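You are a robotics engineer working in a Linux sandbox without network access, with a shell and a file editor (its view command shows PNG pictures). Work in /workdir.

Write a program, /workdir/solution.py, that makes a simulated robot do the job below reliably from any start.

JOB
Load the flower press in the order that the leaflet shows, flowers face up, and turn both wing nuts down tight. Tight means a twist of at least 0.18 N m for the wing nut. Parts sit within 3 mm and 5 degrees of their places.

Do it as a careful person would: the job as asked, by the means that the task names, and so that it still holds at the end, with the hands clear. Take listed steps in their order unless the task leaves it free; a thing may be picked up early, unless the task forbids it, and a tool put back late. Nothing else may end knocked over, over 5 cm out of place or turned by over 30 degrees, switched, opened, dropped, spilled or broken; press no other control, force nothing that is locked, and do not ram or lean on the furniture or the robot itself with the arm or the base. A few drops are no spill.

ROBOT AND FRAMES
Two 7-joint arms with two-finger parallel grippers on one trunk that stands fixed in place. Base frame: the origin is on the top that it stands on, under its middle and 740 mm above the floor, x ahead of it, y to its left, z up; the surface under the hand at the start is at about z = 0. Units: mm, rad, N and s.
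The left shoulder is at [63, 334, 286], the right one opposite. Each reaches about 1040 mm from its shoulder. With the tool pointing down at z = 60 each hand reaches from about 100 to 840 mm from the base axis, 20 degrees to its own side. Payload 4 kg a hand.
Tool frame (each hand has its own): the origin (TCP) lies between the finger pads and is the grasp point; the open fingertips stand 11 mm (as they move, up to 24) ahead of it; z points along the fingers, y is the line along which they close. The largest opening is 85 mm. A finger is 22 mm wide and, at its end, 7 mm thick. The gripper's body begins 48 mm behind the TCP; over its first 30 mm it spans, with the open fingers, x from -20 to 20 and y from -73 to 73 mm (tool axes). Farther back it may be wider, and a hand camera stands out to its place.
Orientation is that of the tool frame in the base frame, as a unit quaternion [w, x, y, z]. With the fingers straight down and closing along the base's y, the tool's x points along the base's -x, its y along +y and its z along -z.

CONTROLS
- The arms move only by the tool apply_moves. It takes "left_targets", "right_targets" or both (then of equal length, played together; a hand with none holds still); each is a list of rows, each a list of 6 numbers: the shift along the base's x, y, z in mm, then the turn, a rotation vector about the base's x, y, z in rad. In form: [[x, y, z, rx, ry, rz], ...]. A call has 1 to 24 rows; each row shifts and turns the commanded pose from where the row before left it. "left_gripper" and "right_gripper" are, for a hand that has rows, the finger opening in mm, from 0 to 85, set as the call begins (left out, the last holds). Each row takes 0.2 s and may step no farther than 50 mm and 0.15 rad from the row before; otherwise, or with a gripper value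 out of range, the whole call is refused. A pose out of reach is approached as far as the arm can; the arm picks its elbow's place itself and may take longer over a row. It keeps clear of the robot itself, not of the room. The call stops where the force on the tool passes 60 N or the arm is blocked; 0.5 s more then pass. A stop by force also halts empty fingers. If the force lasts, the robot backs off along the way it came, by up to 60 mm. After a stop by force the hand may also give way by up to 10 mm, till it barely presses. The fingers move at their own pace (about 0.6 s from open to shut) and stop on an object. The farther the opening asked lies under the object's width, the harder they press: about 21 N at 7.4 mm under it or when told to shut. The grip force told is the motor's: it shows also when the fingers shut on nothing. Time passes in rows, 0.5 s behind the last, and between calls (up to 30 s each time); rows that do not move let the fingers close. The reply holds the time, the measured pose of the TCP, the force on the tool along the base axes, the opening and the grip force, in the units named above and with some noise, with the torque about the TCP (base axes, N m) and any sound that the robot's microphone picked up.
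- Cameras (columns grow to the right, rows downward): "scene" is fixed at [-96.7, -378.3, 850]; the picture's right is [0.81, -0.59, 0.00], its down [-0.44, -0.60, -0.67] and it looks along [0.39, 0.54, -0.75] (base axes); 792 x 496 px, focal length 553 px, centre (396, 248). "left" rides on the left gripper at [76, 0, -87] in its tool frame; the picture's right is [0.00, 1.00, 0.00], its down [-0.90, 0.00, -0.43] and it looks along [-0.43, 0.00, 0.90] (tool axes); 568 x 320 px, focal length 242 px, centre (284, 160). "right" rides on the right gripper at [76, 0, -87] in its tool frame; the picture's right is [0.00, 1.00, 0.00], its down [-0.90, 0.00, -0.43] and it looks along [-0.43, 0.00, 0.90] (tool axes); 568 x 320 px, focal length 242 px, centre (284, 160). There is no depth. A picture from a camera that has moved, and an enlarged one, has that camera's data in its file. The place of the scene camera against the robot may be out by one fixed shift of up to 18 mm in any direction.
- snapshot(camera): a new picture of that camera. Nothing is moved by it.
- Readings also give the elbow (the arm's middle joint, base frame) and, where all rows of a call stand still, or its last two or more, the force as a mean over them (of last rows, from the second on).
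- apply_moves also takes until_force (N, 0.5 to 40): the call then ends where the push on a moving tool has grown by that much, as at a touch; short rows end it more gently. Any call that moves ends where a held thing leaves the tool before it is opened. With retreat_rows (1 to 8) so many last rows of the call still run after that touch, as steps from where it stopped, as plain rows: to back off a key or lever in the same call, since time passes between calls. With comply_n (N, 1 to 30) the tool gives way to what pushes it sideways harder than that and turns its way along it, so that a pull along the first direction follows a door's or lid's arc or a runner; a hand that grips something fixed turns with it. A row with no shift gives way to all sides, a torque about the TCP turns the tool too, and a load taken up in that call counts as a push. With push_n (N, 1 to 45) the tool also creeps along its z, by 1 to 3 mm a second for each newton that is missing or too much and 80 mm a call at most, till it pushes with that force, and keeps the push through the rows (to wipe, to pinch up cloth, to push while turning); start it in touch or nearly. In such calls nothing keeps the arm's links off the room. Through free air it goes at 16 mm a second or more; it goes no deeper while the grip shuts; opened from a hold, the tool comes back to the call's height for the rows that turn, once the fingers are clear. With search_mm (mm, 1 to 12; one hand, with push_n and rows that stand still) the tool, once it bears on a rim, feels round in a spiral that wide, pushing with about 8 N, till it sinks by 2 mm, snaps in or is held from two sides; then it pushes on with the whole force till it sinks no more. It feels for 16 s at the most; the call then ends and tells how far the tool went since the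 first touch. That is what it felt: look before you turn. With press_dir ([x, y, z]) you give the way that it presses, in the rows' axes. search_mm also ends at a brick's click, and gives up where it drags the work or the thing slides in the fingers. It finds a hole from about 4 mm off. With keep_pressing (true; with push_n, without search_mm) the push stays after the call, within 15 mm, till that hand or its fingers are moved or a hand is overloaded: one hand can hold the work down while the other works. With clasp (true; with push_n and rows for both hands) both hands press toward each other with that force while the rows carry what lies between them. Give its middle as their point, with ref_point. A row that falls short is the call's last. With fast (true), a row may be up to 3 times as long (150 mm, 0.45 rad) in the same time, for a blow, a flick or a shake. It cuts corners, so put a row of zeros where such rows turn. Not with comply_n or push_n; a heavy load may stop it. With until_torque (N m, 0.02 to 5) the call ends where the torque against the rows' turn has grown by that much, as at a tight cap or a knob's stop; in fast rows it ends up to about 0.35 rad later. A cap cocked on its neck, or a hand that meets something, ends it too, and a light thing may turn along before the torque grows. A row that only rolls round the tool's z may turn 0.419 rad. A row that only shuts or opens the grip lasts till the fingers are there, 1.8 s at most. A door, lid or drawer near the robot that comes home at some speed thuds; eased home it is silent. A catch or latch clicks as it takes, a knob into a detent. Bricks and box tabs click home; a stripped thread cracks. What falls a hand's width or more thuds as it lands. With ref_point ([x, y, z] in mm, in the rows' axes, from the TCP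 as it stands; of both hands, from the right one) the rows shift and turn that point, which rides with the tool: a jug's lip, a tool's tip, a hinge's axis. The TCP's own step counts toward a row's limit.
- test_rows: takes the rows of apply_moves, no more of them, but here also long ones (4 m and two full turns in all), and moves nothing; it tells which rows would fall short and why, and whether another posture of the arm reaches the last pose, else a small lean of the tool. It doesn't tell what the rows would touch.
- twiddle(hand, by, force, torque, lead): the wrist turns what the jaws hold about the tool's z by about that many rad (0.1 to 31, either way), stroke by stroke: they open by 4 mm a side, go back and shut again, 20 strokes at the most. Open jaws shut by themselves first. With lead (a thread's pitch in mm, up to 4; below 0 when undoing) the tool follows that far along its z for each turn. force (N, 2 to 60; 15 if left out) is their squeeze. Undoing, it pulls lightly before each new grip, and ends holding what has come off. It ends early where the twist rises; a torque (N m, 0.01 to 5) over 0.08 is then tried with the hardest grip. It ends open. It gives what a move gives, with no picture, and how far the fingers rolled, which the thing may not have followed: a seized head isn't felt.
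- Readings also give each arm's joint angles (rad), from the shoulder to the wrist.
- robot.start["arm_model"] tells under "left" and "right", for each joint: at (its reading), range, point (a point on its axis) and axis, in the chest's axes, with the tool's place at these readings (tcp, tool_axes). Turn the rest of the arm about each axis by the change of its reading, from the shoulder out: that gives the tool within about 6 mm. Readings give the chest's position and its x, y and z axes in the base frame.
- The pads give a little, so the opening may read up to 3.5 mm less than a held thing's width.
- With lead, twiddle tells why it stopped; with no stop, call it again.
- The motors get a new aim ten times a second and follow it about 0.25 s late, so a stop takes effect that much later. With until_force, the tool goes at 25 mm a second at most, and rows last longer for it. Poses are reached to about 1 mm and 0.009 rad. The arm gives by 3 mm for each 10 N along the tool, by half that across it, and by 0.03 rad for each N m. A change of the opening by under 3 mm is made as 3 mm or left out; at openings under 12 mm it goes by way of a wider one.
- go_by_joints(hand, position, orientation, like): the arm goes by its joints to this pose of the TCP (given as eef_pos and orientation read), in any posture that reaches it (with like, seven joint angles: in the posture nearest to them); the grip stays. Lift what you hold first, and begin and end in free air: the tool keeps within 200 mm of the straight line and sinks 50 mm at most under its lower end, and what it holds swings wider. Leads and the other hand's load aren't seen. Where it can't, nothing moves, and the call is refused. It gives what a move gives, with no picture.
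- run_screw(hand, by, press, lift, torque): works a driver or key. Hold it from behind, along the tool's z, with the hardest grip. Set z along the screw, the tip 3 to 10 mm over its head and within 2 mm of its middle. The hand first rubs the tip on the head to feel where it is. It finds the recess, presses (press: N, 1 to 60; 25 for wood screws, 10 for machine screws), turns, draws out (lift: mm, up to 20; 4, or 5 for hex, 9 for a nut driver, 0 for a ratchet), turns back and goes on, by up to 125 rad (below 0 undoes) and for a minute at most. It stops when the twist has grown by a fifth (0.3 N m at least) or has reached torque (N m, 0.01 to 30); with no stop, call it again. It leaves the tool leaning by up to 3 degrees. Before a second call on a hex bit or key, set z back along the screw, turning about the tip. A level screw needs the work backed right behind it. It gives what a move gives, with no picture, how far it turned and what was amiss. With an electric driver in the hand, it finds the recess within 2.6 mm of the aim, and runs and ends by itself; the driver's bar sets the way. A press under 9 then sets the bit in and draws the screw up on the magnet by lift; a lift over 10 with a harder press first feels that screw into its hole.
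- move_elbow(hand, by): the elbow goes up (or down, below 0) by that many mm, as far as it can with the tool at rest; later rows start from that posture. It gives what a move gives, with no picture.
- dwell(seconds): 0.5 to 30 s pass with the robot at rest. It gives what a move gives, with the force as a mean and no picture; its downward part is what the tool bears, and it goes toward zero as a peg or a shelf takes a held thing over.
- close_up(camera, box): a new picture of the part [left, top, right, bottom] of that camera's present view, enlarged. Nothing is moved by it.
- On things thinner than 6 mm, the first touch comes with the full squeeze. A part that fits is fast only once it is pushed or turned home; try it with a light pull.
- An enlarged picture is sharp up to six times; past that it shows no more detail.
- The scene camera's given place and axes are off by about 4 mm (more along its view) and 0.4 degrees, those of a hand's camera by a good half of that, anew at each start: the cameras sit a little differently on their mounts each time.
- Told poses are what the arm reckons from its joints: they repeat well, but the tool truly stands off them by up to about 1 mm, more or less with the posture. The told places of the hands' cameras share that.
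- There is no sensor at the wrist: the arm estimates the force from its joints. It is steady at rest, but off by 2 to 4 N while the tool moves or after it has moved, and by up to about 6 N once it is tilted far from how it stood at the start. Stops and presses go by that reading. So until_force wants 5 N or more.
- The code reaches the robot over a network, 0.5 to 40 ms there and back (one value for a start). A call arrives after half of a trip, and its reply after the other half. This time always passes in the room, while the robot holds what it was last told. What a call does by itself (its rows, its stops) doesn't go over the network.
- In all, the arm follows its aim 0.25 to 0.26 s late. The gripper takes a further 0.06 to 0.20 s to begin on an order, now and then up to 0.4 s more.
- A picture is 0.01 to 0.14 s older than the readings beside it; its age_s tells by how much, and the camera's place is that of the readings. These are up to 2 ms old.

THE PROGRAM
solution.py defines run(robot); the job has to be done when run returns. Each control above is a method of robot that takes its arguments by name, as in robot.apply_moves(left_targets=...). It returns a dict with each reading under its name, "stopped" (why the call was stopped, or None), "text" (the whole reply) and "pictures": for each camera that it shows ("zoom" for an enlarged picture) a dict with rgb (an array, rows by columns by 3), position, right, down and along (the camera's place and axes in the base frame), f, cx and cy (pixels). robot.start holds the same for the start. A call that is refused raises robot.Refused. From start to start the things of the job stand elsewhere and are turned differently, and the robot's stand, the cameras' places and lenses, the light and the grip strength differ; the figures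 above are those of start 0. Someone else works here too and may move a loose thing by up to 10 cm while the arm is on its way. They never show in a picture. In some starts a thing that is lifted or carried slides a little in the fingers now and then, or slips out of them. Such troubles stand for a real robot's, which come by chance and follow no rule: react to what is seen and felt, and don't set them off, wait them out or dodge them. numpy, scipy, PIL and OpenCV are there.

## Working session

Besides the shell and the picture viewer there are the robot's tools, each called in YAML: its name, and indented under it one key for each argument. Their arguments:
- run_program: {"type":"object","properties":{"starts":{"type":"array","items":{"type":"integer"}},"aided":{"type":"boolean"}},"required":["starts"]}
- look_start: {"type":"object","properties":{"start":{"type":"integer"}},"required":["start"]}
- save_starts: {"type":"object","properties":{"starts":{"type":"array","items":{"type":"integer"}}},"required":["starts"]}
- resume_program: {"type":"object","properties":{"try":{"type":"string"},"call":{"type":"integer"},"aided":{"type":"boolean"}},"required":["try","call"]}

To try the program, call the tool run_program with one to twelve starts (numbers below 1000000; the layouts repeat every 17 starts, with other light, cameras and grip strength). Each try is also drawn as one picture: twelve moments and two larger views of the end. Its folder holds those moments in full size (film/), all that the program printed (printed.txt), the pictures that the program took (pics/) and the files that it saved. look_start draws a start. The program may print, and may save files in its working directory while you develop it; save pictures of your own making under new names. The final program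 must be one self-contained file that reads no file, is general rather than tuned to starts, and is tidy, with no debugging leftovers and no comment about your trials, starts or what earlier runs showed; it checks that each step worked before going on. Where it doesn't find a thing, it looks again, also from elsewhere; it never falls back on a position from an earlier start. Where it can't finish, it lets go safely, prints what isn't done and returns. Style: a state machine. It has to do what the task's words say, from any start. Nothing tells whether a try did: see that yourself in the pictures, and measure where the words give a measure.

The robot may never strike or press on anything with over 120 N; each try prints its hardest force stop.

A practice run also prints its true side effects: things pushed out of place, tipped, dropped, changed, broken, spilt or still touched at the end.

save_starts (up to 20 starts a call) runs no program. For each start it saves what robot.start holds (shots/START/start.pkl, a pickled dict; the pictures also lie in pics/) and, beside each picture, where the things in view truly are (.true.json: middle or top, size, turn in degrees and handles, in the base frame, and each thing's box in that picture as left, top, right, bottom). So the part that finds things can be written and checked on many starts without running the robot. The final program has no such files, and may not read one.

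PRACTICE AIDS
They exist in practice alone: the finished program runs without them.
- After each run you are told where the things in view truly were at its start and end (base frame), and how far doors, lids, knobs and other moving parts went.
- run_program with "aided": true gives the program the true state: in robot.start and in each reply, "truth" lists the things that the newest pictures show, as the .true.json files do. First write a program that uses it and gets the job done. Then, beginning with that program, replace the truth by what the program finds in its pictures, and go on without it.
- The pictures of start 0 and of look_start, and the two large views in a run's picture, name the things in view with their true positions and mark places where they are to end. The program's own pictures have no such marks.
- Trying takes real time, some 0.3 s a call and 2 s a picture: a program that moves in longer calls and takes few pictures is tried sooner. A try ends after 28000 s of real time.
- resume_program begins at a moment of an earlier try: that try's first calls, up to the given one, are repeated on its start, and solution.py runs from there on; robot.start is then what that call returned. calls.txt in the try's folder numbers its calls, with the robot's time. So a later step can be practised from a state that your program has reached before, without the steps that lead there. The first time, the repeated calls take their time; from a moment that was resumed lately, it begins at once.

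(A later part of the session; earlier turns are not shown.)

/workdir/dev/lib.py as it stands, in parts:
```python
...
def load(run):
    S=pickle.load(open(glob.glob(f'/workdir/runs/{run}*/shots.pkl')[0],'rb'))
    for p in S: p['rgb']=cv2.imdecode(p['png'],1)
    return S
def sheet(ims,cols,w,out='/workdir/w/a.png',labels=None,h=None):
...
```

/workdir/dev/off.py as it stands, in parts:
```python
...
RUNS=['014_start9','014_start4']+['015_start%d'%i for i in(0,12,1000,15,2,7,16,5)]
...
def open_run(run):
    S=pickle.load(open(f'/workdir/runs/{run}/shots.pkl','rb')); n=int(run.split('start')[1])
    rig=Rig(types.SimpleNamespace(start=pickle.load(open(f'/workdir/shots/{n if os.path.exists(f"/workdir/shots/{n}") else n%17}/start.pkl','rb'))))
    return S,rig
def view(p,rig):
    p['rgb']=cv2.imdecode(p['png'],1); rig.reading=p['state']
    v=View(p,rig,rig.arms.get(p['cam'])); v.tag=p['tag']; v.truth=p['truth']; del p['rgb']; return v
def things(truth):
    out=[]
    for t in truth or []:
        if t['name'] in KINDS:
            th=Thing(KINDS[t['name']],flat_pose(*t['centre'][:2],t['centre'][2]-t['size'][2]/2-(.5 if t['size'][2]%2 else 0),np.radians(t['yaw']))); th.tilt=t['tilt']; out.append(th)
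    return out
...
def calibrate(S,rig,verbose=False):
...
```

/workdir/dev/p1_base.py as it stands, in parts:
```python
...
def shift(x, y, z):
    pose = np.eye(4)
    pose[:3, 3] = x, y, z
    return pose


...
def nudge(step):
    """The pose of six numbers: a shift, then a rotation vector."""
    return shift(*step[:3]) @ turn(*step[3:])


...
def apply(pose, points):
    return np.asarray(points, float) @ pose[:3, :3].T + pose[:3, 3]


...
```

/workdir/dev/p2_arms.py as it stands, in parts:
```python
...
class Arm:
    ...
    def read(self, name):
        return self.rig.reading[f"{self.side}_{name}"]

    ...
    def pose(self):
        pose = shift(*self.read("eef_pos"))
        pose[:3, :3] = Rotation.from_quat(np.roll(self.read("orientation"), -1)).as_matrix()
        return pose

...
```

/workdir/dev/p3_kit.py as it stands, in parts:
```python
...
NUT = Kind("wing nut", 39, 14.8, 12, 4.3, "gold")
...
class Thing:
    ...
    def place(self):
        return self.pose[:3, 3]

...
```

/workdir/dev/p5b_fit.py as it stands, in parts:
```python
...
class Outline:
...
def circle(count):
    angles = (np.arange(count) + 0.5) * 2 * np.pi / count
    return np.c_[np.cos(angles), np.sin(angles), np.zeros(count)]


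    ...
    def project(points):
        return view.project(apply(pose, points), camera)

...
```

```bash
cd /workdir && cat dev/p5b_fit.py dev/p6_grips.py dev/c1.py
```

```text
# ---------------------------------------------------------------------------------------------
# Measuring poses by edges
# ---------------------------------------------------------------------------------------------

# How far a pose may be off its first guess: the shift and the turn, in the part's own axes.
ON_TABLE = (10, 10, 0.3, 0.001, 0.001, 0.1)
ANYHOW = (10, 10, 8, 0.12, 0.12, 0.1)
IN_HAND = (8, 1.5, 3, 0.01, 0.1, 0.02)
MOUNT_SPREAD = (3, 3, 3, 0.005, 0.005, 0.005)


@dataclass
class Outline:
    """Points of a part's upper edges, the outward normals there, and the height of the walls below."""
    points: np.ndarray
    normals: np.ndarray
    wall: float
    colour: str


def circle(count):
    angles = (np.arange(count) + 0.5) * 2 * np.pi / count
    return np.c_[np.cos(angles), np.sin(angles), np.zeros(count)]


def outline_of(kind):
    length, width, _ = kind.half
    points, normals = [], []
    for side in (-1, 1):
        along = grid(np.linspace(4 - length, length - 4, 48), (side * width,), (kind.height,))
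        across = grid((side * length,), np.linspace(3 - width, width - 3, 24), (kind.height,))
        points += [along, across]
        normals += [np.tile((0, side, 0), (len(along), 1)), np.tile((side, 0, 0), (len(across), 1))]
        if kind.hole:
            points.append(circle(20) * kind.hole + (side * POST_X, 0, kind.height))
            normals.append(-circle(20))
    return Outline(np.vstack(points), np.vstack(normals), kind.height, kind.colour)


def trace(view, outline, pose, camera, reach):
    """Find an outline's edges within some mm of where they are expected.

    Returns how many of its points the picture covers, and for those with an edge: the points,
    the edge's pixels, its normals in the picture and its uncertainty in pixels.
    """
    def project(points):
        return view.project(apply(pose, points), camera)

    eye = apply(inverse(pose), camera[:3, 3])
    wall_shows = np.sum((eye - outline.points) * outline.normals, axis=1) > 0
    wall = np.linalg.norm(project(outline.points) - project(outline.points - (0, 0, outline.wall)), axis=1)
    points = outline.points - np.outer(wall_shows, (0, 0, outline.wall))
    pixels = project(points)
    across = (project(points + np.cross(outline.normals, (0, 0, 1))) - pixels)[:, ::-1] * (1, -1)
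    across /= np.linalg.norm(across, axis=1, keepdims=True) + 1e-9
    across *= np.sign(np.sum(across * (project(points + outline.normals) - pixels), axis=1, keepdims=True))
    wall *= wall_shows * np.abs(np.sum(across * (pixels - project(outline.points)), axis=1)) / (wall + 1e-9)

    span = max(2.0, reach * view.focal / np.median(np.linalg.norm(eye - points, axis=1)))
    offsets = np.arange(-np.ceil(span) - 3, np.ceil(span) + 3.1, 0.5)
    lines = pixels[:, None] + across[:, None] * offsets[:, None]
    covered = view.shows(lines)[:, np.abs(offsets) <= 3].all(axis=1)
    colour = sum(view.sample(view.rgb, lines + across[:, None, ::-1] * (side, -side)) for side in (-1, 0, 1)) / 3
    tones = view.sample(view.tones, lines)
    contrast = np.where(wall[:, None] > 1.5, 150 * np.linalg.norm(tones[:, 4:, :2] - tones[:, :-4, :2], axis=2),
                        np.linalg.norm(colour[:, 4:] - colour[:, :-4], axis=2))
    middle, spread = np.array(COLOURS[outline.colour])
    own = np.exp(-np.sum(((tones - middle) / spread)[..., :2] ** 2, axis=2) / 12)
    own = np.maximum(own, view.sample(np.float32(view.labels == LABEL[outline.colour]), lines))
    merit = (np.sqrt(contrast[:, 4:-4]) * np.minimum(own[:, :-12], own[:, 1:-11] + 0.3) * view.shows(lines)[:, 6:-6]
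             * np.exp(-0.5 * (offsets[6:-6] / span) ** 2))
    peaks = (contrast[:, 4:-4] >= contrast[:, 3:-5]) & (contrast[:, 4:-4] > contrast[:, 5:-3])
    best = np.argmax(merit * peaks, axis=1)
    rows = np.arange(len(points))
    found = covered & ((merit * peaks)[rows, best] > 1.8)
    before, peak, after = (contrast[rows, best + 4 + step] for step in (-1, 0, 1))
    offset = offsets[best + 6] + 0.25 * (after - before) / np.maximum(2 * peak - before - after, 1e-6)
    doubt = 0.35 + np.minimum(wall, 2.5) * 0.5 + 4 / np.maximum(peak, 1)
    return covered.sum(), (points[found], (pixels + across * offset[:, None])[found], across[found], doubt[found])


@dataclass
class Fit:
    pose: np.ndarray
    support: float
    doubt: np.ndarray
    mount: np.ndarray = None

    @property
    def sound(self):
        return self.support > 0.55 and self.doubt[:2].max() < 0.6


def fit_edges(views, outline, guess, spread, reach=8.0, calibrate=False):
    """The pose that best explains the edges in some pictures; on request also the camera's mount."""
    spread = np.r_[spread, MOUNT_SPREAD if calibrate else ()]
    state = np.zeros(len(spread))

    def cameras(state):
        return [view.pose @ nudge(state[6:]) if calibrate else view.pose for view in views]

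    def misses(state, edges):
        pose = guess @ nudge(state[:6])
        return np.concatenate([np.sum((view.project(apply(pose, points), camera) - pixels) * across, axis=1) / doubt
                               for view, camera, (points, pixels, across, doubt) in zip(views, cameras(state), edges)])

    for stage in (reach, reach / 2, 2.0, 1.0):
        covered, edges = zip(*[trace(view, outline, guess @ nudge(state[:6]), camera, stage)
                               for view, camera in zip(views, cameras(state))])
        for tolerance in (4 * stage, 2 * stage, max(stage, 1.5), max(stage / 2, 1.5)):
            miss = misses(state, edges)
            slopes = np.transpose([(misses(state + step * 1e-3, edges) - miss) / 1e-3 for step in np.diag(spread)])
            weights = 0.25 / (1 + (miss / tolerance) ** 2) ** 2
            firmness = slopes.T @ (slopes * weights[:, None]) + np.eye(len(spread))
            state -= spread * np.linalg.solve(firmness, slopes.T @ (weights * miss) + state / spread)
    support = np.sum(np.abs(misses(state, edges)) < 2) / max(sum(covered), 40)
    doubt = spread * np.sqrt(np.diag(np.linalg.inv(firmness)))
    return Fit(guess @ nudge(state[:6]), support, doubt[:6], views[0].arm.mount @ nudge(state[6:]) if calibrate else None)


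# ---------------------------------------------------------------------------------------------
# Choosing a hand and a grip
# ---------------------------------------------------------------------------------------------

@dataclass
class Grip:
    arm: Arm
    along: float
    yaw: float
    lean: float
    opening: float

    def hold(self, thing):
        """The tool's pose in the thing's frame, with the fingertips kept off the table."""
        kind = thing.kind
        lowest = {NUT: 4.0, BOARD: 1.0}.get(kind, -3.5)
        hold = (tool_pose(self.along, 0, lowest + FINGER_HALF_WIDTH * np.sin(self.lean), self.yaw, self.lean)
                @ shift(0, 0, -fingertip(kind.width)))
        tips = apply(thing.pose @ hold, finger_outline(kind.width, (0,)))
        return raised(hold, max(0.0, 1.2 - tips[:, 2].min()))

    def pose(self, thing):
        return thing.pose @ self.hold(thing)


def finger_outline(opening, heights=(0, 8, 16)):
    """Points round both fingers, at some heights over their tips."""
    return np.array([(x, side * (opening / 2 + y), fingertip(opening) - height)
                     for side in (-1, 1) for height in heights for y in (0, 7 + height / 4)
                     for x in (-FINGER_HALF_WIDTH, 0, FINGER_HALF_WIDTH)])


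def load_balls(kind, hold):
    """Balls that cover a held thing, in the tool frame."""
    end = kind.length / 2 - kind.width / 3
    balls = capsule((-end, 0, 0), (end, 0, 0), kind.width / 2, 6)
    return np.c_[apply(inverse(hold), balls[:, :3]), balls[:, 3]]


def either_way(pose):
    return [pose, pose @ turn(0, 0, np.pi)]


def easiest(arm, places, hold, kind):
    """Of the poses that a held thing may be given, the one that the arm reaches best, and its strain."""
    load = load_balls(kind, hold)
    strains = [arm.strain(place @ hold, kind.width + 14, load) for place in places]
    return places[int(np.argmin(strains))], min(strains)


def turning_strain(arm, post, yaw):
    """The strain of a clockwise half turn on a post that begins at this yaw."""
    poses = [tool_pose(post[0], post[1], 80, yaw - share * np.pi) for share in np.linspace(0, 1, 7)]
    last_joint = [arm.posture(pose)[0][6] for pose in poses]
    through_stop = np.abs(np.diff(last_joint)).max() > np.pi
    return max(arm.strain(pose, 46.0) for pose in poses) + 10 * through_stop


def choose_grip(arms, thing, neighbours, goal_strain):
    """The grip that is easiest at the thing and at its goal, and leaves the fingers room."""
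    kind, best = thing.kind, (np.inf, None)
    if kind is NUT:
        choices = itertools.product(arms, (0,), (-NUT_FLAT, np.pi - NUT_FLAT), (0,), (40, 28))
    else:
        choices = itertools.product(arms, (0, -12, 12, -24, 24), (0, np.pi), (0, 0.2, 0.35, 0.5, 0.65),
                                    (kind.width + 14, kind.width + 9, kind.width + 5))
    for choice in choices:
        grip = Grip(*choice)
        cost = 0.8 * grip.lean + abs(grip.along) / 50 + max(0, kind.width + 14 - grip.opening) / 25
        cost += np.linalg.norm(thing.place - grip.arm.shoulder) / 1500
        if cost >= best[0]:
            continue
        pose = grip.pose(thing)
        fingers = apply(pose, finger_outline(grip.opening))
        room = min([other.distance(fingers).min() for other in neighbours], default=np.inf)
        cost += max(0.0, 4 - room) ** 2 / 8 + grip.arm.strain(pose, grip.opening)
        if cost < best[0]:
            cost += 0.3 * grip.arm.strain(raised(pose, 120), grip.opening) + goal_strain(grip.arm, grip.hold(thing))
        if cost < best[0]:
            best = cost, grip
    return best


import pickle, time
np.set_printoptions(precision=2, suppress=True, linewidth=200)
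KINDS = {k.name: k for k in LAYERS + (BASE, NUT)}
class Collector:
    def __init__(s, robot):
        s.rig = Rig(robot); s.shots = []; s.known = []; s.learn(robot.start['truth']); s.t0 = time.time()
    def learn(s, truth):
        s.truth = truth
        for t in truth:
            if t['name'] == 'flower press leaflet': s.rig.furniture = leaflet_balls(flat_pose(*t['centre'][:2], 0, np.radians(t['yaw'])) @ shift(0, -96, 0))
            if t['name'] not in KINDS: continue
            k = KINDS[t['name']]
            z = t['centre'][2] - t['size'][2] / 2
            th = Thing(k, flat_pose(*t['centre'][:2], z, np.radians(t['yaw']))); th.tilt = t['tilt']
            same = [o for o in s.known if o.kind is k and (k not in (VENT, NUT) or np.linalg.norm(o.place - th.place) < 45)]
            if same: same[0].pose = th.pose; same[0].tilt = th.tilt
            elif sum(o.kind is k for o in s.known) < 2: s.known.append(th)
    def snap(s, cam, tag, at=None, size=None):
        if at is None: r = s.rig.call('snapshot', camera=cam)
        else:
            c = apply(inverse(s.rig.arms[cam].pose @ CAMERA_MOUNT), at); p = s.rig.robot.start['pictures'][cam]
            u, v = c[:2] / c[2] * p['f'] + (p['cx'], p['cy']); h = size / c[2] * p['f'] / 2; w = h * 1.4
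            u = np.clip(u, w, 568 - w); v = np.clip(v, h, 320 - h)
            r = s.rig.call('close_up', camera=cam, box=[int(u - w), int(v - h), int(u + w), int(v + h)])
        p = dict(list(r['pictures'].values())[0]); p['png'] = cv2.imencode('.png', p.pop('rgb'))[1]
        p.update(cam=cam, tag=tag, truth=r.get('truth'), state={k: v for k, v in s.rig.reading.items() if k not in ('pictures', 'arm_model', 'truth')})
        s.shots.append(p)
        if r.get('truth'): s.learn(r['truth'])
    def say(s, *a): print('%.0f/%.0f' % (time.time() - s.t0, s.rig.reading['clock']), *a)
    def use(s, arm):
        arm.other.withdraw(); s.arm = arm
        if not arm.calibrated:
            arm.calibrated = True
            base = s.base
            views = [tool_pose(*base.place[:2], 175, heading(base.pose) + k * np.pi / 4) for k in range(8)]
            views = [v for v in views if arm.strain(v) < .6]
            views.sort(key=lambda v: arm.posture(v)[0][6])
            if abs(arm.posture(views[0])[0][6] - arm.read('joint angles')[6]) > abs(arm.posture(views[-1])[0][6] - arm.read('joint angles')[6]): views.reverse()
            for v in [views[i] for i in sorted(set(np.linspace(0, len(views) - 1, 4).round().astype(int)))]:
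                arm.travel(v); s.snap(arm.side, 'calib')
    def layer(s, n, kind, z, done):
        rig = s.rig; base = s.base
        loose = [t for t in s.known if t not in done]
        gs = lambda a, h: easiest(a, either_way(raised(base.pose, 30)), h, kind)[1]
        plans = [(*choose_grip(rig.arms.values(), t, [o for o in loose if o is not t], gs), t) for t in loose if t.kind is kind]
        cost, grip, thing = min(plans, key=lambda p: p[0]); arm = grip.arm; done.append(thing)
        if cost > 1.3: s.say(kind.name, arm.side, 'cost %.1f' % cost, grip.along, grip.lean, grip.opening, 'tilt', thing.tilt)
        s.use(arm)
        pose = grip.pose(thing)
        look = min((raised(pose, 150) @ shift(0, y, 0) for y in (-60, 60)), key=arm.strain)
        arm.travel(look, grip.opening); s.snap(arm.side, f'look1 {n}')
        arm.reach(raised(pose, 130), opening=grip.opening); s.snap(arm.side, f'look2 {n}')
        if np.linalg.norm(grip.pose(thing) - pose) > 3: s.say('MOVED', grip.pose(thing)[:3, 3] - pose[:3, 3])
        pose = grip.pose(thing)
        if thing.tilt > 2: pose = raised(pose, 3)
        arm.reach(raised(pose, 40), within=1.0); s.snap(arm.side, f'look3 {n}')
        if thing.tilt > 2: arm.rise_to(130); return False
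        arm.reach(raised(pose, 16), within=1.0)
        m = arm.feel_down_to(pose); w = arm.set_fingers(0)
        hold = inverse(thing.pose) @ arm.pose
        s.snap(arm.side, f'gripped {n}')
        arm.load = load_balls(kind, hold)
        arm.line(raised(arm.pose, 100), pace=20)
        s.snap(arm.side, f'lifted {n}')
        seat, st = easiest(arm, either_way(raised(base.pose, POST_TOP + 10)), hold, kind)
        look = min((raised(seat, 45) @ shift(0, y, 0) @ hold for y in (-85, 85)), key=arm.strain)
        arm.travel(look); s.snap(arm.side, f'beside {n}')
        seat, st = easiest(arm, either_way(raised(base.pose, POST_TOP + 10)), hold, kind)
        arm.reach(raised(seat, 30) @ hold); arm.reach(seat @ hold, within=.4); e = arm.error(seat @ hold); s.snap(arm.side, f'over {n}')
        m2 = arm.feel_down_to(raised(seat, z - POST_TOP - 10) @ hold); s.snap(arm.side, f'down {n}')
        arm.set_fingers(kind.width + 14); arm.load = arm.load[:0]
        arm.line(raised(arm.pose, 125), pace=25); s.snap(arm.side, f'after {n}')
        if m2 > 5 or m > 2: s.say('  miss %.1f' % m, 'w', w, 'place miss %.1f' % m2)
        return True
    def lost(s, e, n):
        s.say('TROUBLE', str(e)[:90]); a = s.arm; a.load = a.load[:0]; a.rise_to(190); a.set_fingers(85)
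        s.snap(a.side, f'lost {n}'); a.line(a.pose @ shift(0, 60, 0)); s.snap(a.side, f'lost {n}'); s.snap('scene', f'lost {n}')
        s.say([(t['name'][:5], t['centre'], t['tilt']) for t in s.truth if t['tilt'] > 0])
    def nut(s, thing, n):
        rig = s.rig
        cost, grip = choose_grip(rig.arms.values(), thing, [o for o in s.known if o is not thing], lambda a, h: 0)
        arm = grip.arm; s.use(arm); pose = grip.pose(thing)
        arm.travel(raised(pose, 120), grip.opening); s.snap(arm.side, f'nut1 {n}')
        pose = grip.pose(thing)
        look = raised(pose, 60) @ shift(-60, 0, 0)
        if arm.strain(look) < 1: arm.reach(look, opening=grip.opening); s.snap(arm.side, f'nut2 {n}', thing.place + (0, 0, 8), 60)
        arm.reach(raised(pose, 35), within=1); s.snap(arm.side, f'nut3 {n}', thing.place + (0, 0, 8), 60)
        m = arm.feel_down_to(pose); w = arm.set_fingers(0); hold = inverse(thing.pose) @ arm.pose
        s.snap(arm.side, f'nutgrip {n}', thing.place + (0, 0, 8), 50)
        arm.line(raised(arm.pose, 100), pace=20); s.snap(arm.side, f'nutlift {n}', apply(arm.pose @ inverse(hold), (0, 0, 8)), 50)
        if m > 1.5 or abs(w - 14.8) > .5: s.say('  miss %.1f' % m, 'w', w)
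        arm.line(raised(pose, 10), pace=20); arm.feel_down_to(pose); arm.set_fingers(40); arm.rise_to(150)
        post = apply(s.base.pose, ((-80, 80)[n], 0, POST_TOP))
        c, arm, yaw = min(((turning_strain(a, post, y), a, y) for a in rig.arms.values() for y in heading(s.base.pose) + np.arange(8) * np.pi / 4), key=lambda t: t[0])
        s.use(arm)
        for k, y in enumerate((yaw, yaw - np.pi)):
            arm.travel(tool_pose(*post[:2], 130, y), 20); s.snap(arm.side, f'post1 {n}')
            arm.reach(tool_pose(*post[:2], 112, y)); s.snap(arm.side, f'post2 {n}', post, 50)
        arm.rise_to(150)
def run(robot):
    s = Collector(robot); rig = s.rig
    try:
        for a in rig.arms.values(): a.withdraw()
        for c in ('left', 'right', 'scene'): s.snap(c, 'survey')
        s.base = [t for t in s.known if t.kind is BASE][0]
        z, done = 16, [s.base]
        for n, kind in enumerate(LAYERS):
            try: s.layer(n, kind, z, done); z += kind.height
            except Trouble as e: s.lost(e, n)
        for a in rig.arms.values(): a.rise_to(130)
        for n, t in enumerate([t for t in s.known if t.kind is NUT]):
            try: s.nut(t, n)
            except Trouble as e: s.lost(e, n)
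        for a in rig.arms.values(): a.withdraw()
        for c in ('left', 'right', 'scene'): s.snap(c, 'end')
        s.say('end')
    except Exception as e:
        import traceback; print(traceback.format_exc()[-900:])
    pickle.dump(s.shots, open('shots.pkl', 'wb'))
```

```bash
cd /workdir && cat dev/off.py dev/lib.py dev/t4.py dev/t5.py dev/mont.py dev/last.sh; cat start0/pics/000_scene.json | head -50; ls start0 start0/pics shots/0 shots/0/pics; cat shots/0/pics/*scene*.true.json | python3 -c "import json,sys; d=json.load(sys.stdin); [print(t) for t in (d if isinstance(d,list) else d.get('things',d))]"
```

```text
exec(open('/workdir/dev/lib.py').read())
import os,types,time,json
exec(compile(''.join(open(f).read() for f in sorted(glob.glob('/workdir/dev/p[1-6]*_*.py'))),'parts','exec'))
RUNS=['014_start9','014_start4']+['015_start%d'%i for i in(0,12,1000,15,2,7,16,5)]
KINDS={k.name:k for k in LAYERS+(BASE,NUT)}
def exact(run): return run+'/../'+run
def open_run(run):
    S=pickle.load(open(f'/workdir/runs/{run}/shots.pkl','rb')); n=int(run.split('start')[1])
    rig=Rig(types.SimpleNamespace(start=pickle.load(open(f'/workdir/shots/{n if os.path.exists(f"/workdir/shots/{n}") else n%17}/start.pkl','rb'))))
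    return S,rig
def view(p,rig):
    p['rgb']=cv2.imdecode(p['png'],1); rig.reading=p['state']
    v=View(p,rig,rig.arms.get(p['cam'])); v.tag=p['tag']; v.truth=p['truth']; del p['rgb']; return v
def things(truth):
    out=[]
    for t in truth or []:
        if t['name'] in KINDS:
            th=Thing(KINDS[t['name']],flat_pose(*t['centre'][:2],t['centre'][2]-t['size'][2]/2-(.5 if t['size'][2]%2 else 0),np.radians(t['yaw']))); th.tilt=t['tilt']; out.append(th)
    return out
PAL=np.array([(70,90,130),(230,230,230),(0,180,0),(255,100,180),(130,0,255),(200,90,0),(240,220,120),(255,255,0),(0,0,0)])
def labelpic(v): return PAL[v.labels]*(0.35+.65*v.free[...,None])
def layout_truth(n):
    tr={}
    for f in sorted(glob.glob(f'/workdir/shots/{n%17}/pics/*.true.json')):
        for t in json.load(open(f))['things']: tr[t['name'],tuple(t['centre'])]=t
    return list(tr.values())
def drawfit(v,outline,pose,k=3):
    im=cv2.resize(v.rgb,None,fx=k,fy=k,interpolation=cv2.INTER_CUBIC).clip(0,255).astype('u1'); n,(P,U,A,D)=trace(v,outline,pose,v.pose,1.0)
    for u in v.project(apply(pose,outline.points)): cv2.circle(im,tuple(np.int32((u+.5)*k)),1,(0,0,255),-1)
    m=np.sum((v.project(apply(pose,P))-U)*A,1)/D
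    for u,mm in zip(U,m): cv2.circle(im,tuple(np.int32((u+.5)*k)),2,(0,255,0) if abs(mm)<2 else (255,0,0),-1)
    return im
def calibrate(S,rig,verbose=False):
    for h,a in rig.arms.items():
        V=[view(p,rig) for p in S if p['tag']=='calib' and p['cam']==h]
        if not V: continue
        T=[t for v in V for t in things(v.truth)]; b=[t for t in T if t.kind is BASE][0]; top=max([t.place[2]+t.kind.height for t in T if np.linalg.norm(t.place[:2]-b.place[:2])<8])
        if top>17: V=[v.without(apply(b.pose,grid((-95,95),(-27,27),(16,top)))) if 0 else v for v in V]
        t0=time.time(); F=fit_edges(V,outline_of(BASE),b.pose,ON_TABLE,calibrate=True); a.mount=F.mount
        if verbose: print(h,'top',top,'sup %.2f'%F.support,'base',difference(F.pose,b.pose)*[1,1,1,57,57,57],'mount',difference(F.mount,CAMERA_MOUNT)*[1,1,1,1e3,1e3,1e3],'single',np.array([(inverse(F.pose)@fit_edges([v],outline_of(BASE),F.pose,(10,10,5,.001,.001,.1)).pose)[:3,3] for v in V]).T.round(1).tolist(),'%.1fs'%(time.time()-t0))
import pickle,cv2,numpy as np,glob,sys
np.set_printoptions(precision=2,suppress=True,linewidth=200)
def load(run):
    S=pickle.load(open(glob.glob(f'/workdir/runs/{run}*/shots.pkl')[0],'rb'))
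    for p in S: p['rgb']=cv2.imdecode(p['png'],1)
    return S
def sheet(ims,cols,w,out='/workdir/w/a.png',labels=None,h=None):
    h=h or int(w*320/568); R=[]
    for i,im in enumerate(ims):
        im=np.clip(im,0,255).astype('u1')
        if im.ndim==2: im=np.dstack([im]*3)
        k=min(w/im.shape[1],h/im.shape[0]); im=cv2.resize(im[:,:,::-1],None,fx=k,fy=k,interpolation=cv2.INTER_AREA if k<1 else cv2.INTER_CUBIC)
        c=np.zeros((h,w,3),'u1'); c[:im.shape[0],:im.shape[1]]=im[:h,:w]
        if labels: cv2.putText(c,str(labels[i]),(4,14),0,.5,(0,0,255),1)
        R.append(c)
    while len(R)%cols: R.append(R[0]*0)
    cv2.imwrite(out,np.vstack([np.hstack(R[i:i+cols]) for i in range(0,len(R),cols)]))
exec(open('/workdir/dev/off.py').read())
for run in RUNS:
    S,rig=open_run(run); V=[view(p,rig) for p in S[:3]]; t0=time.time()
    tr=dict(enumerate(layout_truth(int(run.split('start')[1]))))
    for v in V:
        for t in v.truth: tr[t['name'],tuple(t['centre'])]=t
    T=things(tr.values()); L=find_leaflet(V); t=[t for t in tr.values() if t['name']=='flower press leaflet'][0]
    LT=flat_pose(*t['centre'][:2],0,np.radians(t['yaw']))@shift(0,-96,0)
    print(run,'leaflet',None if L is None else (inverse(LT)@L)[:2,3],'%.3f'%wrap(heading(L)-heading(LT)),'%.1fs'%(time.time()-t0))
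    for v in V:
        v=v.without(leaflet_solid(L)); t0=time.time(); s,P=find_press(v,BASE,16); out=[]
        for s,th in ([(s,Thing(BASE,P))] if P is not None else [])+find_layers(v):
            o=min(T,key=lambda o:np.linalg.norm(o.place[:2]-th.place[:2])); d=np.linalg.norm(o.place[:2]-th.place[:2])
            out.append('%s%s%s:%.2f/%d'%('' if o.kind is th.kind and d<30 else '!!',th.kind.name[:3],'' if th.face_up else '_',s,d))
        print('   ',v.arm.side[0] if v.arm else 's',*out,'%.1fs'%(time.time()-t0))
exec(open('/workdir/dev/off.py').read())
rng=np.random.default_rng(0); E1=[];E2=[];E3=[];E4=[]
for run in RUNS:
    S,rig=open_run(run); calibrate(S,rig); z=16
    for n,kind in enumerate(LAYERS):
        V={p['tag'].split()[0]:view(p,rig) for p in S if p['tag'].endswith(' %d'%n) and p['tag'][:3] not in('nut','pos','los')}
        if 'look3' not in V: continue
        near=lambda v:min([t for t in things(v.truth) if t.kind is kind],key=lambda t:np.linalg.norm(t.place-v.tool[:3,3]))
        T=near(V['look3']); sc,G=min([f for f in find_layers(V['look2'],T.place) if f[1].kind is kind],key=lambda f:np.linalg.norm(f[1].place-T.place))
        F=fit_edges([V['look1'],V['look2'],V['look3']],outline_of(kind),G.pose,ANYHOW)
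        d=difference(F.pose,T.pose); 
        if T.tilt>1: print(run,n,'tilted',T.tilt,'%.1f'%np.degrees(tilt(F.pose)),'sup %.2f'%F.support,apply(F.pose,(0,0,17))-(T.place+(0,0,17)), F.solid if 0 else Thing(kind,F.pose).solid()[:,2].min().round(1)); continue
        E1.append(np.r_[d[:3],np.degrees(tilt(F.pose)),np.degrees(wrap(heading(F.pose)-heading(T.pose),np.pi)),F.support])
        if F.support<.8 or np.abs(d[:3]).max()>2: print(run,n,'rest',E1[-1])
        if 'over' not in V or V['over'].arm.opening<0 or not any(t.kind is kind and t.place[2]>60 for t in things(V['over'].truth)): continue
        hold=inverse(F.pose)@V['gripped'].tool; H={}
        for k in('gripped','lifted','beside','over'):
            f=fit_edges([V[k]],outline_of(kind),V[k].tool@inverse(hold),IN_HAND,4.); H[k]=inverse(V[k].tool)@f.pose
            e=difference(hold@H[k],np.eye(4))*[1,1,1,57,57,57]; E2.append(np.r_[e,f.support,(inverse(H[k])[1,3])])
            if np.abs(e[[0,2]]).max()>1.2 or f.support<.7: print(run,n,k,E2[-1])
        E3.append((difference(inverse(H['lifted'])@H['over'],np.eye(4))*[1,1,1,57,57,57]))
        b=[t for t in things(V['over'].truth)+things(V['beside'].truth)+things(V['after'].truth) if t.kind is BASE][0]
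        v=V['beside']; held=Thing(kind,v.tool@H['beside']); fb=fit_edges([v.without(held.solid(1))],outline_of(BASE),b.pose,ON_TABLE)
        card=inverse(fb.pose)@V['over'].tool@H['over']; c=[t for t in things(V['over'].truth) if t.kind is kind and t.place[2]>60][0]; ct=inverse(b.pose)@c.pose
        stuck=V['down'].tool[2,3]-V['over'].tool[2,3]>-12
        print(run[4:],n,'sup %.2f'%fb.support,fb.doubt[:2],'holes',apply(card,[(-80,0,0),(80,0,0)])[:,:2].ravel()-np.array([-80,0,80,0])*np.sign(card[0,0]),'truth',ct[:2,3].round(1),'STUCK'*int(stuck)) if stuck or not fb.sound else None
        E4.append(np.r_[card[:2,3]-ct[:2,3],card[:2,3]])
for n,E in(('rest',E1),('hand',E2),('hand repeat',E3),('align-truth',E4)): print(n,np.mean(E,0),np.std(E,0),np.abs(E).max(0))
import sys,cv2,numpy as np,glob
# mont.py out cols width files...
out,cols,w=sys.argv[1],int(sys.argv[2]),int(sys.argv[3])
h=int(w*320/568); ims=[]
for f in sys.argv[4:]:
    im=cv2.imread(f); k=min(w/im.shape[1],h/im.shape[0]); im=cv2.resize(im,None,fx=k,fy=k,interpolation=cv2.INTER_AREA if k<1 else cv2.INTER_CUBIC)
    c=np.zeros((h,w,3),np.uint8); c[:im.shape[0],:im.shape[1]]=im[:h,:w]
    cv2.putText(c,f.split('/')[-1][:-4],(4,14),0,.5,(0,0,255),1); ims.append(c)
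while len(ims)%cols: ims.append(ims[0]*0)
cv2.imwrite(out,np.vstack([np.hstack(ims[i:i+cols]) for i in range(0,len(ims),cols)]))
R=$(ls -d runs/* | tail -1); echo $R; cut -c1-400 $R/printed.txt
python3 dev/mont.py w/a.png ${1:-4} ${2:-400} $(ls $R/pics/*.png | grep -v '/000_')
{"position": [-96.7, -378.3, 850.0], "right": [0.8093, -0.5874, 0.0], "down": [-0.4383, -0.6039, -0.6657], "along": [0.391, 0.5387, -0.7462], "f": 553.2, "cx": 396.0, "cy": 248.0, "age_s": 0.03}shots/0:
pics
start.pkl

shots/0/pics:
000_left.json
000_left.png
000_left.true.json
000_right.json
000_right.png
000_right.true.json
000_scene.json
000_scene.png
000_scene.true.json

start0:
pics

start0/pics:
000_left.json
000_left.png
000_right.json
000_right.png
000_scene.json
000_scene.png
{'name': 'press base', 'centre': [193.0, 173.0, 30.0], 'size': [204.0, 80.0, 59.0], 'yaw': 134.0, 'tilt': 0, 'foot_top_z': [0.0, 59.0], 'box': [293, 273, 409, 326]}
{'name': 'vent card', 'centre': [383.0, -128.0, 14.0], 'size': [190.0, 54.0, 4.0], 'yaw': -67.0, 'tilt': 0, 'foot_top_z': [12.0, 16.0], 'box': [483, 324, 580, 387]}
{'name': 'violet blotter', 'centre': [176.0, 389.0, 14.0], 'size': [190.0, 54.0, 4.0], 'yaw': -58.0, 'tilt': 0, 'foot_top_z': [12.0, 16.0], 'box': [258, 213, 335, 255]}
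{'name': 'felt pad', 'centre': [324.0, 484.0, 14.0], 'size': [190.0, 54.0, 4.0], 'yaw': -58.0, 'tilt': 0, 'foot_top_z': [12.0, 16.0], 'box': [283, 163, 369, 199]}
{'name': 'daisy blotter', 'centre': [302.0, -163.0, 14.0], 'size': [190.0, 54.0, 4.0], 'yaw': -67.0, 'tilt': 0, 'foot_top_z': [12.0, 16.0], 'box': [461, 361, 561, 438]}
{'name': 'vent card', 'centre': [250.0, 437.0, 14.0], 'size': [190.0, 54.0, 4.0], 'yaw': -58.0, 'tilt': 0, 'foot_top_z': [12.0, 16.0], 'box': [263, 186, 353, 226]}
{'name': 'top board', 'centre': [477.0, -197.0, 26.0], 'size': [204.0, 58.0, 34.0], 'yaw': -87.0, 'tilt': 5, 'foot_top_z': [0.0, 51.0], 'box': [551, 309, 602, 359]}
{'name': 'wing nut', 'centre': [128.0, 93.0, 11.0], 'size': [39.0, 21.0, 21.0], 'yaw': -70.0, 'tilt': 0, 'foot_top_z': [0.0, 21.0], 'box': [336, 337, 355, 354]}
{'name': 'wing nut', 'centre': [249.0, 1.0, 11.0], 'size': [39.0, 21.0, 21.0], 'yaw': -29.0, 'tilt': 0, 'foot_top_z': [0.0, 21.0], 'box': [421, 342, 444, 356]}
{'name': 'slatted rest', 'centre': [383.0, -128.0, 6.0], 'size': [112.0, 250.0, 12.0], 'yaw': -67.0, 'tilt': 0, 'foot_top_z': [0.0, 12.0], 'box': [479, 297, 595, 440]}
{'name': 'flower press leaflet', 'centre': [607.0, 185.0, 133.0], 'size': [420.0, 193.0, 265.0], 'yaw': -82.0, 'tilt': 0, 'foot_top_z': [0.0, 265.0], 'box': [410, 52, 616, 287]}
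{'name': 'slatted rest', 'centre': [250.0, 437.0, 6.0], 'size': [112.0, 250.0, 12.0], 'yaw': -58.0, 'tilt': 0, 'foot_top_z': [0.0, 12.0], 'box': [264, 165, 355, 257]}
```

View /workdir/start0/pics/000_scene.png

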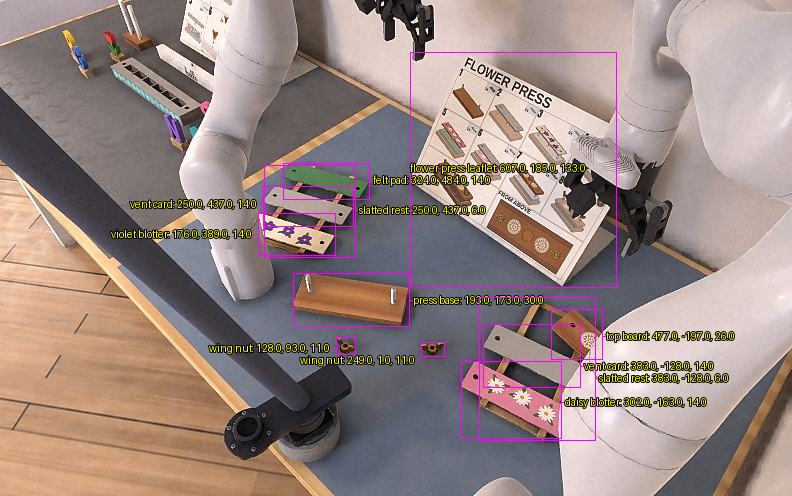

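```bash
cd /workdir && cat > dev/t6.py <<'E'
exec(open('/workdir/dev/off.py').read())
ims=[];lab=[]
for run in RUNS[:5]:
    S,rig=open_run(run)
    for p in S:
        if p['tag'] in ('nut1 0','nut2 0','nut3 0','nutlift 0'):
            ims.append(cv2.imdecode(p['png'],1)); lab.append(run[4:]+p['tag'])
sheet(ims,4,480,labels=lab)
E
python3 dev/t6.py; cat dev/rect.py
```

```text
import cv2,numpy as np,pickle
def proj(p,X):
    d=X-p['position']
    return np.stack([d@p['right'],d@p['down']],-1)/(d@p['along'])[...,None]*p['f']+[p['cx'],p['cy']]
ims=[]
for i in (5,10,16,2,4,14):
    s=pickle.load(open(f'shots/{i}/start.pkl','rb'))
    xs=np.arange(900,-150,-2.5);ys=np.arange(700,-700,-2.5)
    X=np.stack(list(np.meshgrid(xs,ys,indexing='ij'))+[np.zeros((len(xs),len(ys)))],-1)
    p=s['pictures']['scene']; u=proj(p,X).astype('f4'); im=cv2.remap(p['rgb'][:,:,::-1].copy(),u[...,0],u[...,1],cv2.INTER_LINEAR)
    p=s['pictures']['right']; u=proj(p,X).astype('f4'); im2=cv2.remap(p['rgb'][:,:,::-1].copy(),u[...,0],u[...,1],cv2.INTER_LINEAR)
    m=(im2.max(2)>70)&(X[...,1]<-150); im[m]=im2[m]
    for x in range(0,900,200): cv2.line(im,(0,int((900-x)/2.5)),(999,int((900-x)/2.5)),(0,255,255),1); cv2.putText(im,str(x),(0,int((900-x)/2.5)),0,.4,(0,0,255))
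    for y in range(-600,700,200): cv2.line(im,(int((700-y)/2.5),0),(int((700-y)/2.5),999),(0,255,255),1); cv2.putText(im,str(y),(int((700-y)/2.5),12),0,.4,(0,0,255))
    ims.append(im)
cv2.imwrite('w/a.png',np.vstack([np.hstack(ims[:3]),np.hstack(ims[3:])]))
```

View /workdir/w/a.png

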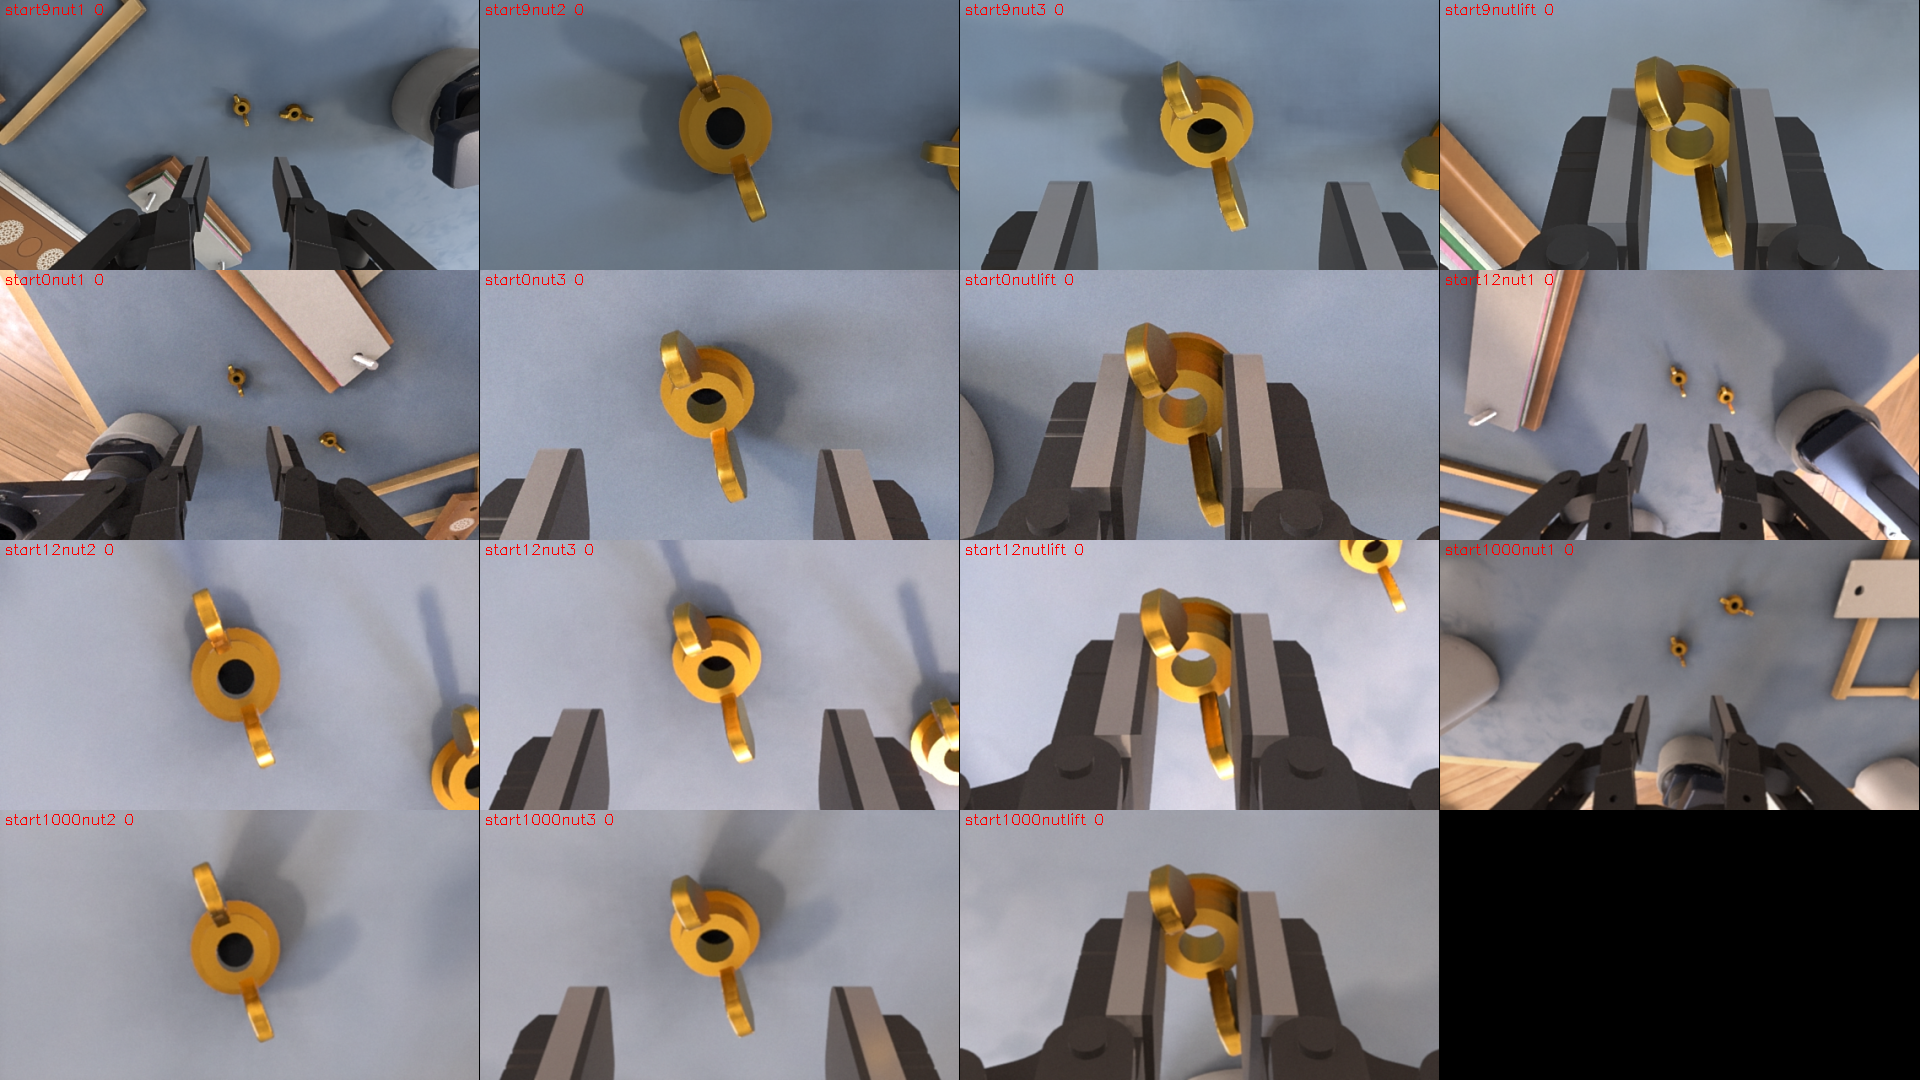

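```bash
cd /workdir && cat > dev/t6.py <<'E'
exec(open('/workdir/dev/off.py').read())
ims=[];lab=[]
for run in ('015_start15','015_start1000'):
    S,rig=open_run(run)
    for p in S:
        if p['tag'] in ('post1 0','post2 0','post2 1'):
            ims.append(cv2.imdecode(p['png'],1)); lab.append(run[4:]+p['tag'])
sheet(ims,4,480,labels=lab)
E
python3 dev/t6.py; for r in 015_start0 015_start2 014_start4; do grep -n -B3 "left the tool" runs/$r/calls.txt | cut -c1-220; done; head -5 runs/015_start0/calls.txt; ls runs/015_start0
```

```text
1 1.7 s move_elbow
2 3.0 s move_elbow
3 5.7 s apply_moves
4 6.8 s apply_moves
5 8.2 s move_elbow
calls.txt
film
film.png
pics
printed.txt
shots.pkl
solution.py
```

View /workdir/w/a.png

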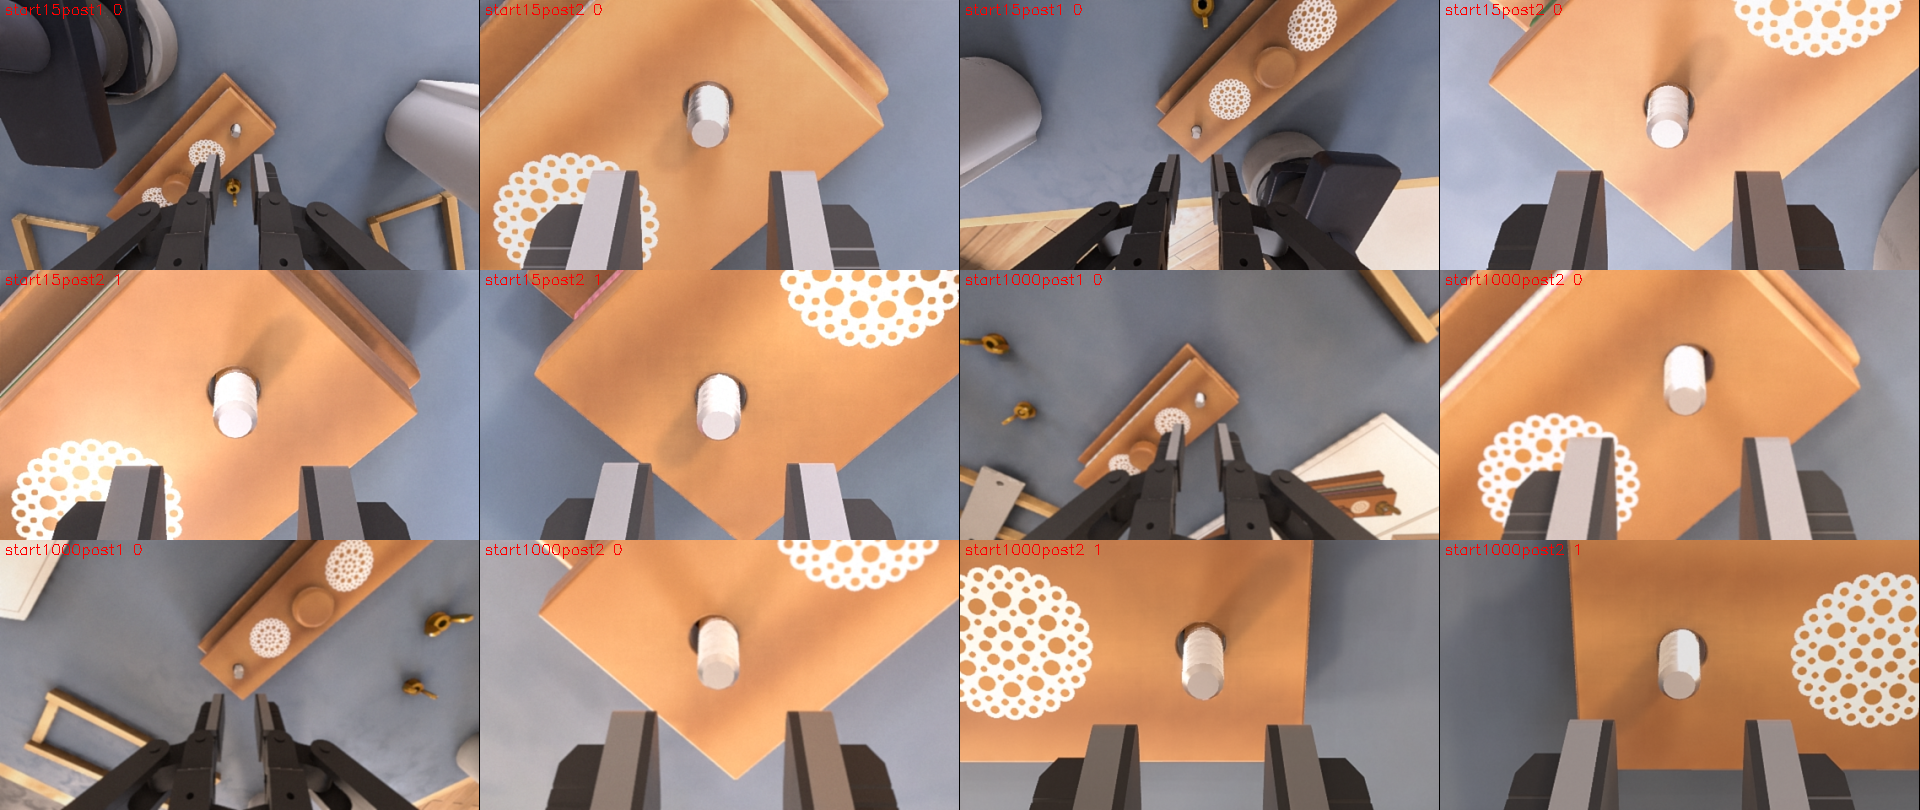

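```bash
cd /workdir
cat > dev/t7.py <<'E'
exec(open('/workdir/dev/off.py').read())
from scipy.optimize import minimize
def drum(r,*zs): return np.vstack([circle(20)*r+(0,0,z) for z in zs])
def solids(q):
    rf,hf,rh,cx,cz,a,b,phi,t=q
    w=circle(16)[:,:2]*(a,b); c,s=np.cos(phi/10),np.sin(phi/10)
    W=np.array([(cx+c*x-s*z,y,cz+s*x+c*z) for x,z in w for y in(-t/2,t/2)])
    return [drum(rf,0,hf),drum(rh,0,12),W,W*(-1,1,1)]
def ev(v): return np.float32(np.clip((v.tones[...,0]-v.tones[...,1]-0.6)/.3,-1,1)*v.free)
def render(v,sol,pose):
    c=np.zeros(v.free.shape,'u1')
    for s in sol: cv2.fillConvexPoly(c,cv2.convexHull(np.int32(v.project(apply(pose,s))*16)),1,shift=4)
    cv2.fillConvexPoly(c,cv2.convexHull(np.int32(v.project(apply(pose,drum(4.3,12)))*16)),0,shift=4)
    return c
def score(V,sol,pose):
    s=0
    for v in V: c=render(v,sol,pose); s+=cv2.mean(v.ev,c)[0]*cv2.countNonZero(c)
    return s
def climb(f,x,steps,n=4):
    x=np.array(x,float); best=f(x); steps=np.array(steps,float)
    for k in range(n):
        go=True
        while go:
            go=False
            for d in np.r_[np.diag(steps),-np.diag(steps)]:
                if not d.any(): continue
                s=f(x+d)
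                if s>best: best,x,go=s,x+d,True
        steps/=2
    return x,best
D=[]
for run in RUNS:
    S,rig=open_run(run); calibrate(S,rig)
    for n in (0,1):
        V=[view(p,rig) for p in S if p['tag'] in('nut2 %d'%n,'nut3 %d'%n,'nutgrip %d'%n)]
        if len(V)<3: continue
        for v in V: v.ev=ev(v)
        T=min([t for v in V for t in things(v.truth) if t.kind is NUT],key=lambda t:np.linalg.norm(t.place-V[-1].tool[:3,3]))
        D.append([V,T.pose@shift(0,0,-T.place[2]),np.zeros(6)])
q=np.array([10.5,2,8.2,13,14,8,5,7,3.])
for it in range(3):
    sol=solids(q)
    for d in D: d[2],_=climb(lambda x:score(d[0],sol,d[1]@nudge(x)),d[2],[.8,.8,.8,0,0,.04])
    q,b=climb(lambda q:sum(score(d[0],solids(q),d[1]@nudge(d[2])) for d in D),q,[.4]*9,3); print(q,b,flush=True)
print(np.array([d[2] for d in D]))
ims=[]
for d in D[:4]:
    for v in d[0]:
        im=v.rgb.copy(); c=render(v,solids(q),d[1]@nudge(d[2])); im[cv2.morphologyEx(c,cv2.MORPH_GRADIENT,np.ones((2,2)))>0]=(0,0,255); ims.append(im)
sheet(ims,3,568)
E
time python3 dev/t7.py
```

```text
[10.4  4.1  7.4 13.  15.2  7.9  4.8  8.1  3. ] 408329.21265830484
[10.4  4.1  7.4 13.  15.2  7.9  4.8  8.1  3. ] 409947.3496507527
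[10.4  4.1  7.4 13.  15.2  7.9  4.8  8.1  3. ] 410019.05604880204
[[ 0.    0.7  -1.1   0.    0.   -0.01]
 [-0.2   1.1  -1.9   0.    0.   -0.03]
 [-0.4   0.2  -1.9   0.    0.   -0.01]
 [ 0.2  -0.9  -0.7   0.    0.   -0.01]
 [ 0.5   1.3  -1.3   0.    0.    0.01]
 [-1.    0.   -1.4   0.    0.   -0.01]
 [-0.4   0.2  -1.    0.    0.   -0.01]
 [-0.1  -1.6  -0.1   0.    0.    0.  ]
 [-0.1  -0.5  -1.1   0.    0.   -0.01]
 [ 0.4  -0.2  -1.2   0.    0.   -0.02]
 [ 0.6   1.5  -1.3   0.    0.   -0.01]
 [ 0.1  -0.4  -1.5   0.    0.   -0.01]
 [ 0.4  -0.6  -2.1   0.    0.   -0.01]
 [ 0.    0.   -1.1   0.    0.   -0.01]
 [-0.6  -0.9   0.3   0.    0.   -0.02]
 [ 0.2  -1.2   0.6   0.    0.   -0.01]]
real	0m17.580s
user	0m16.838s
sys	0m0.647s
```

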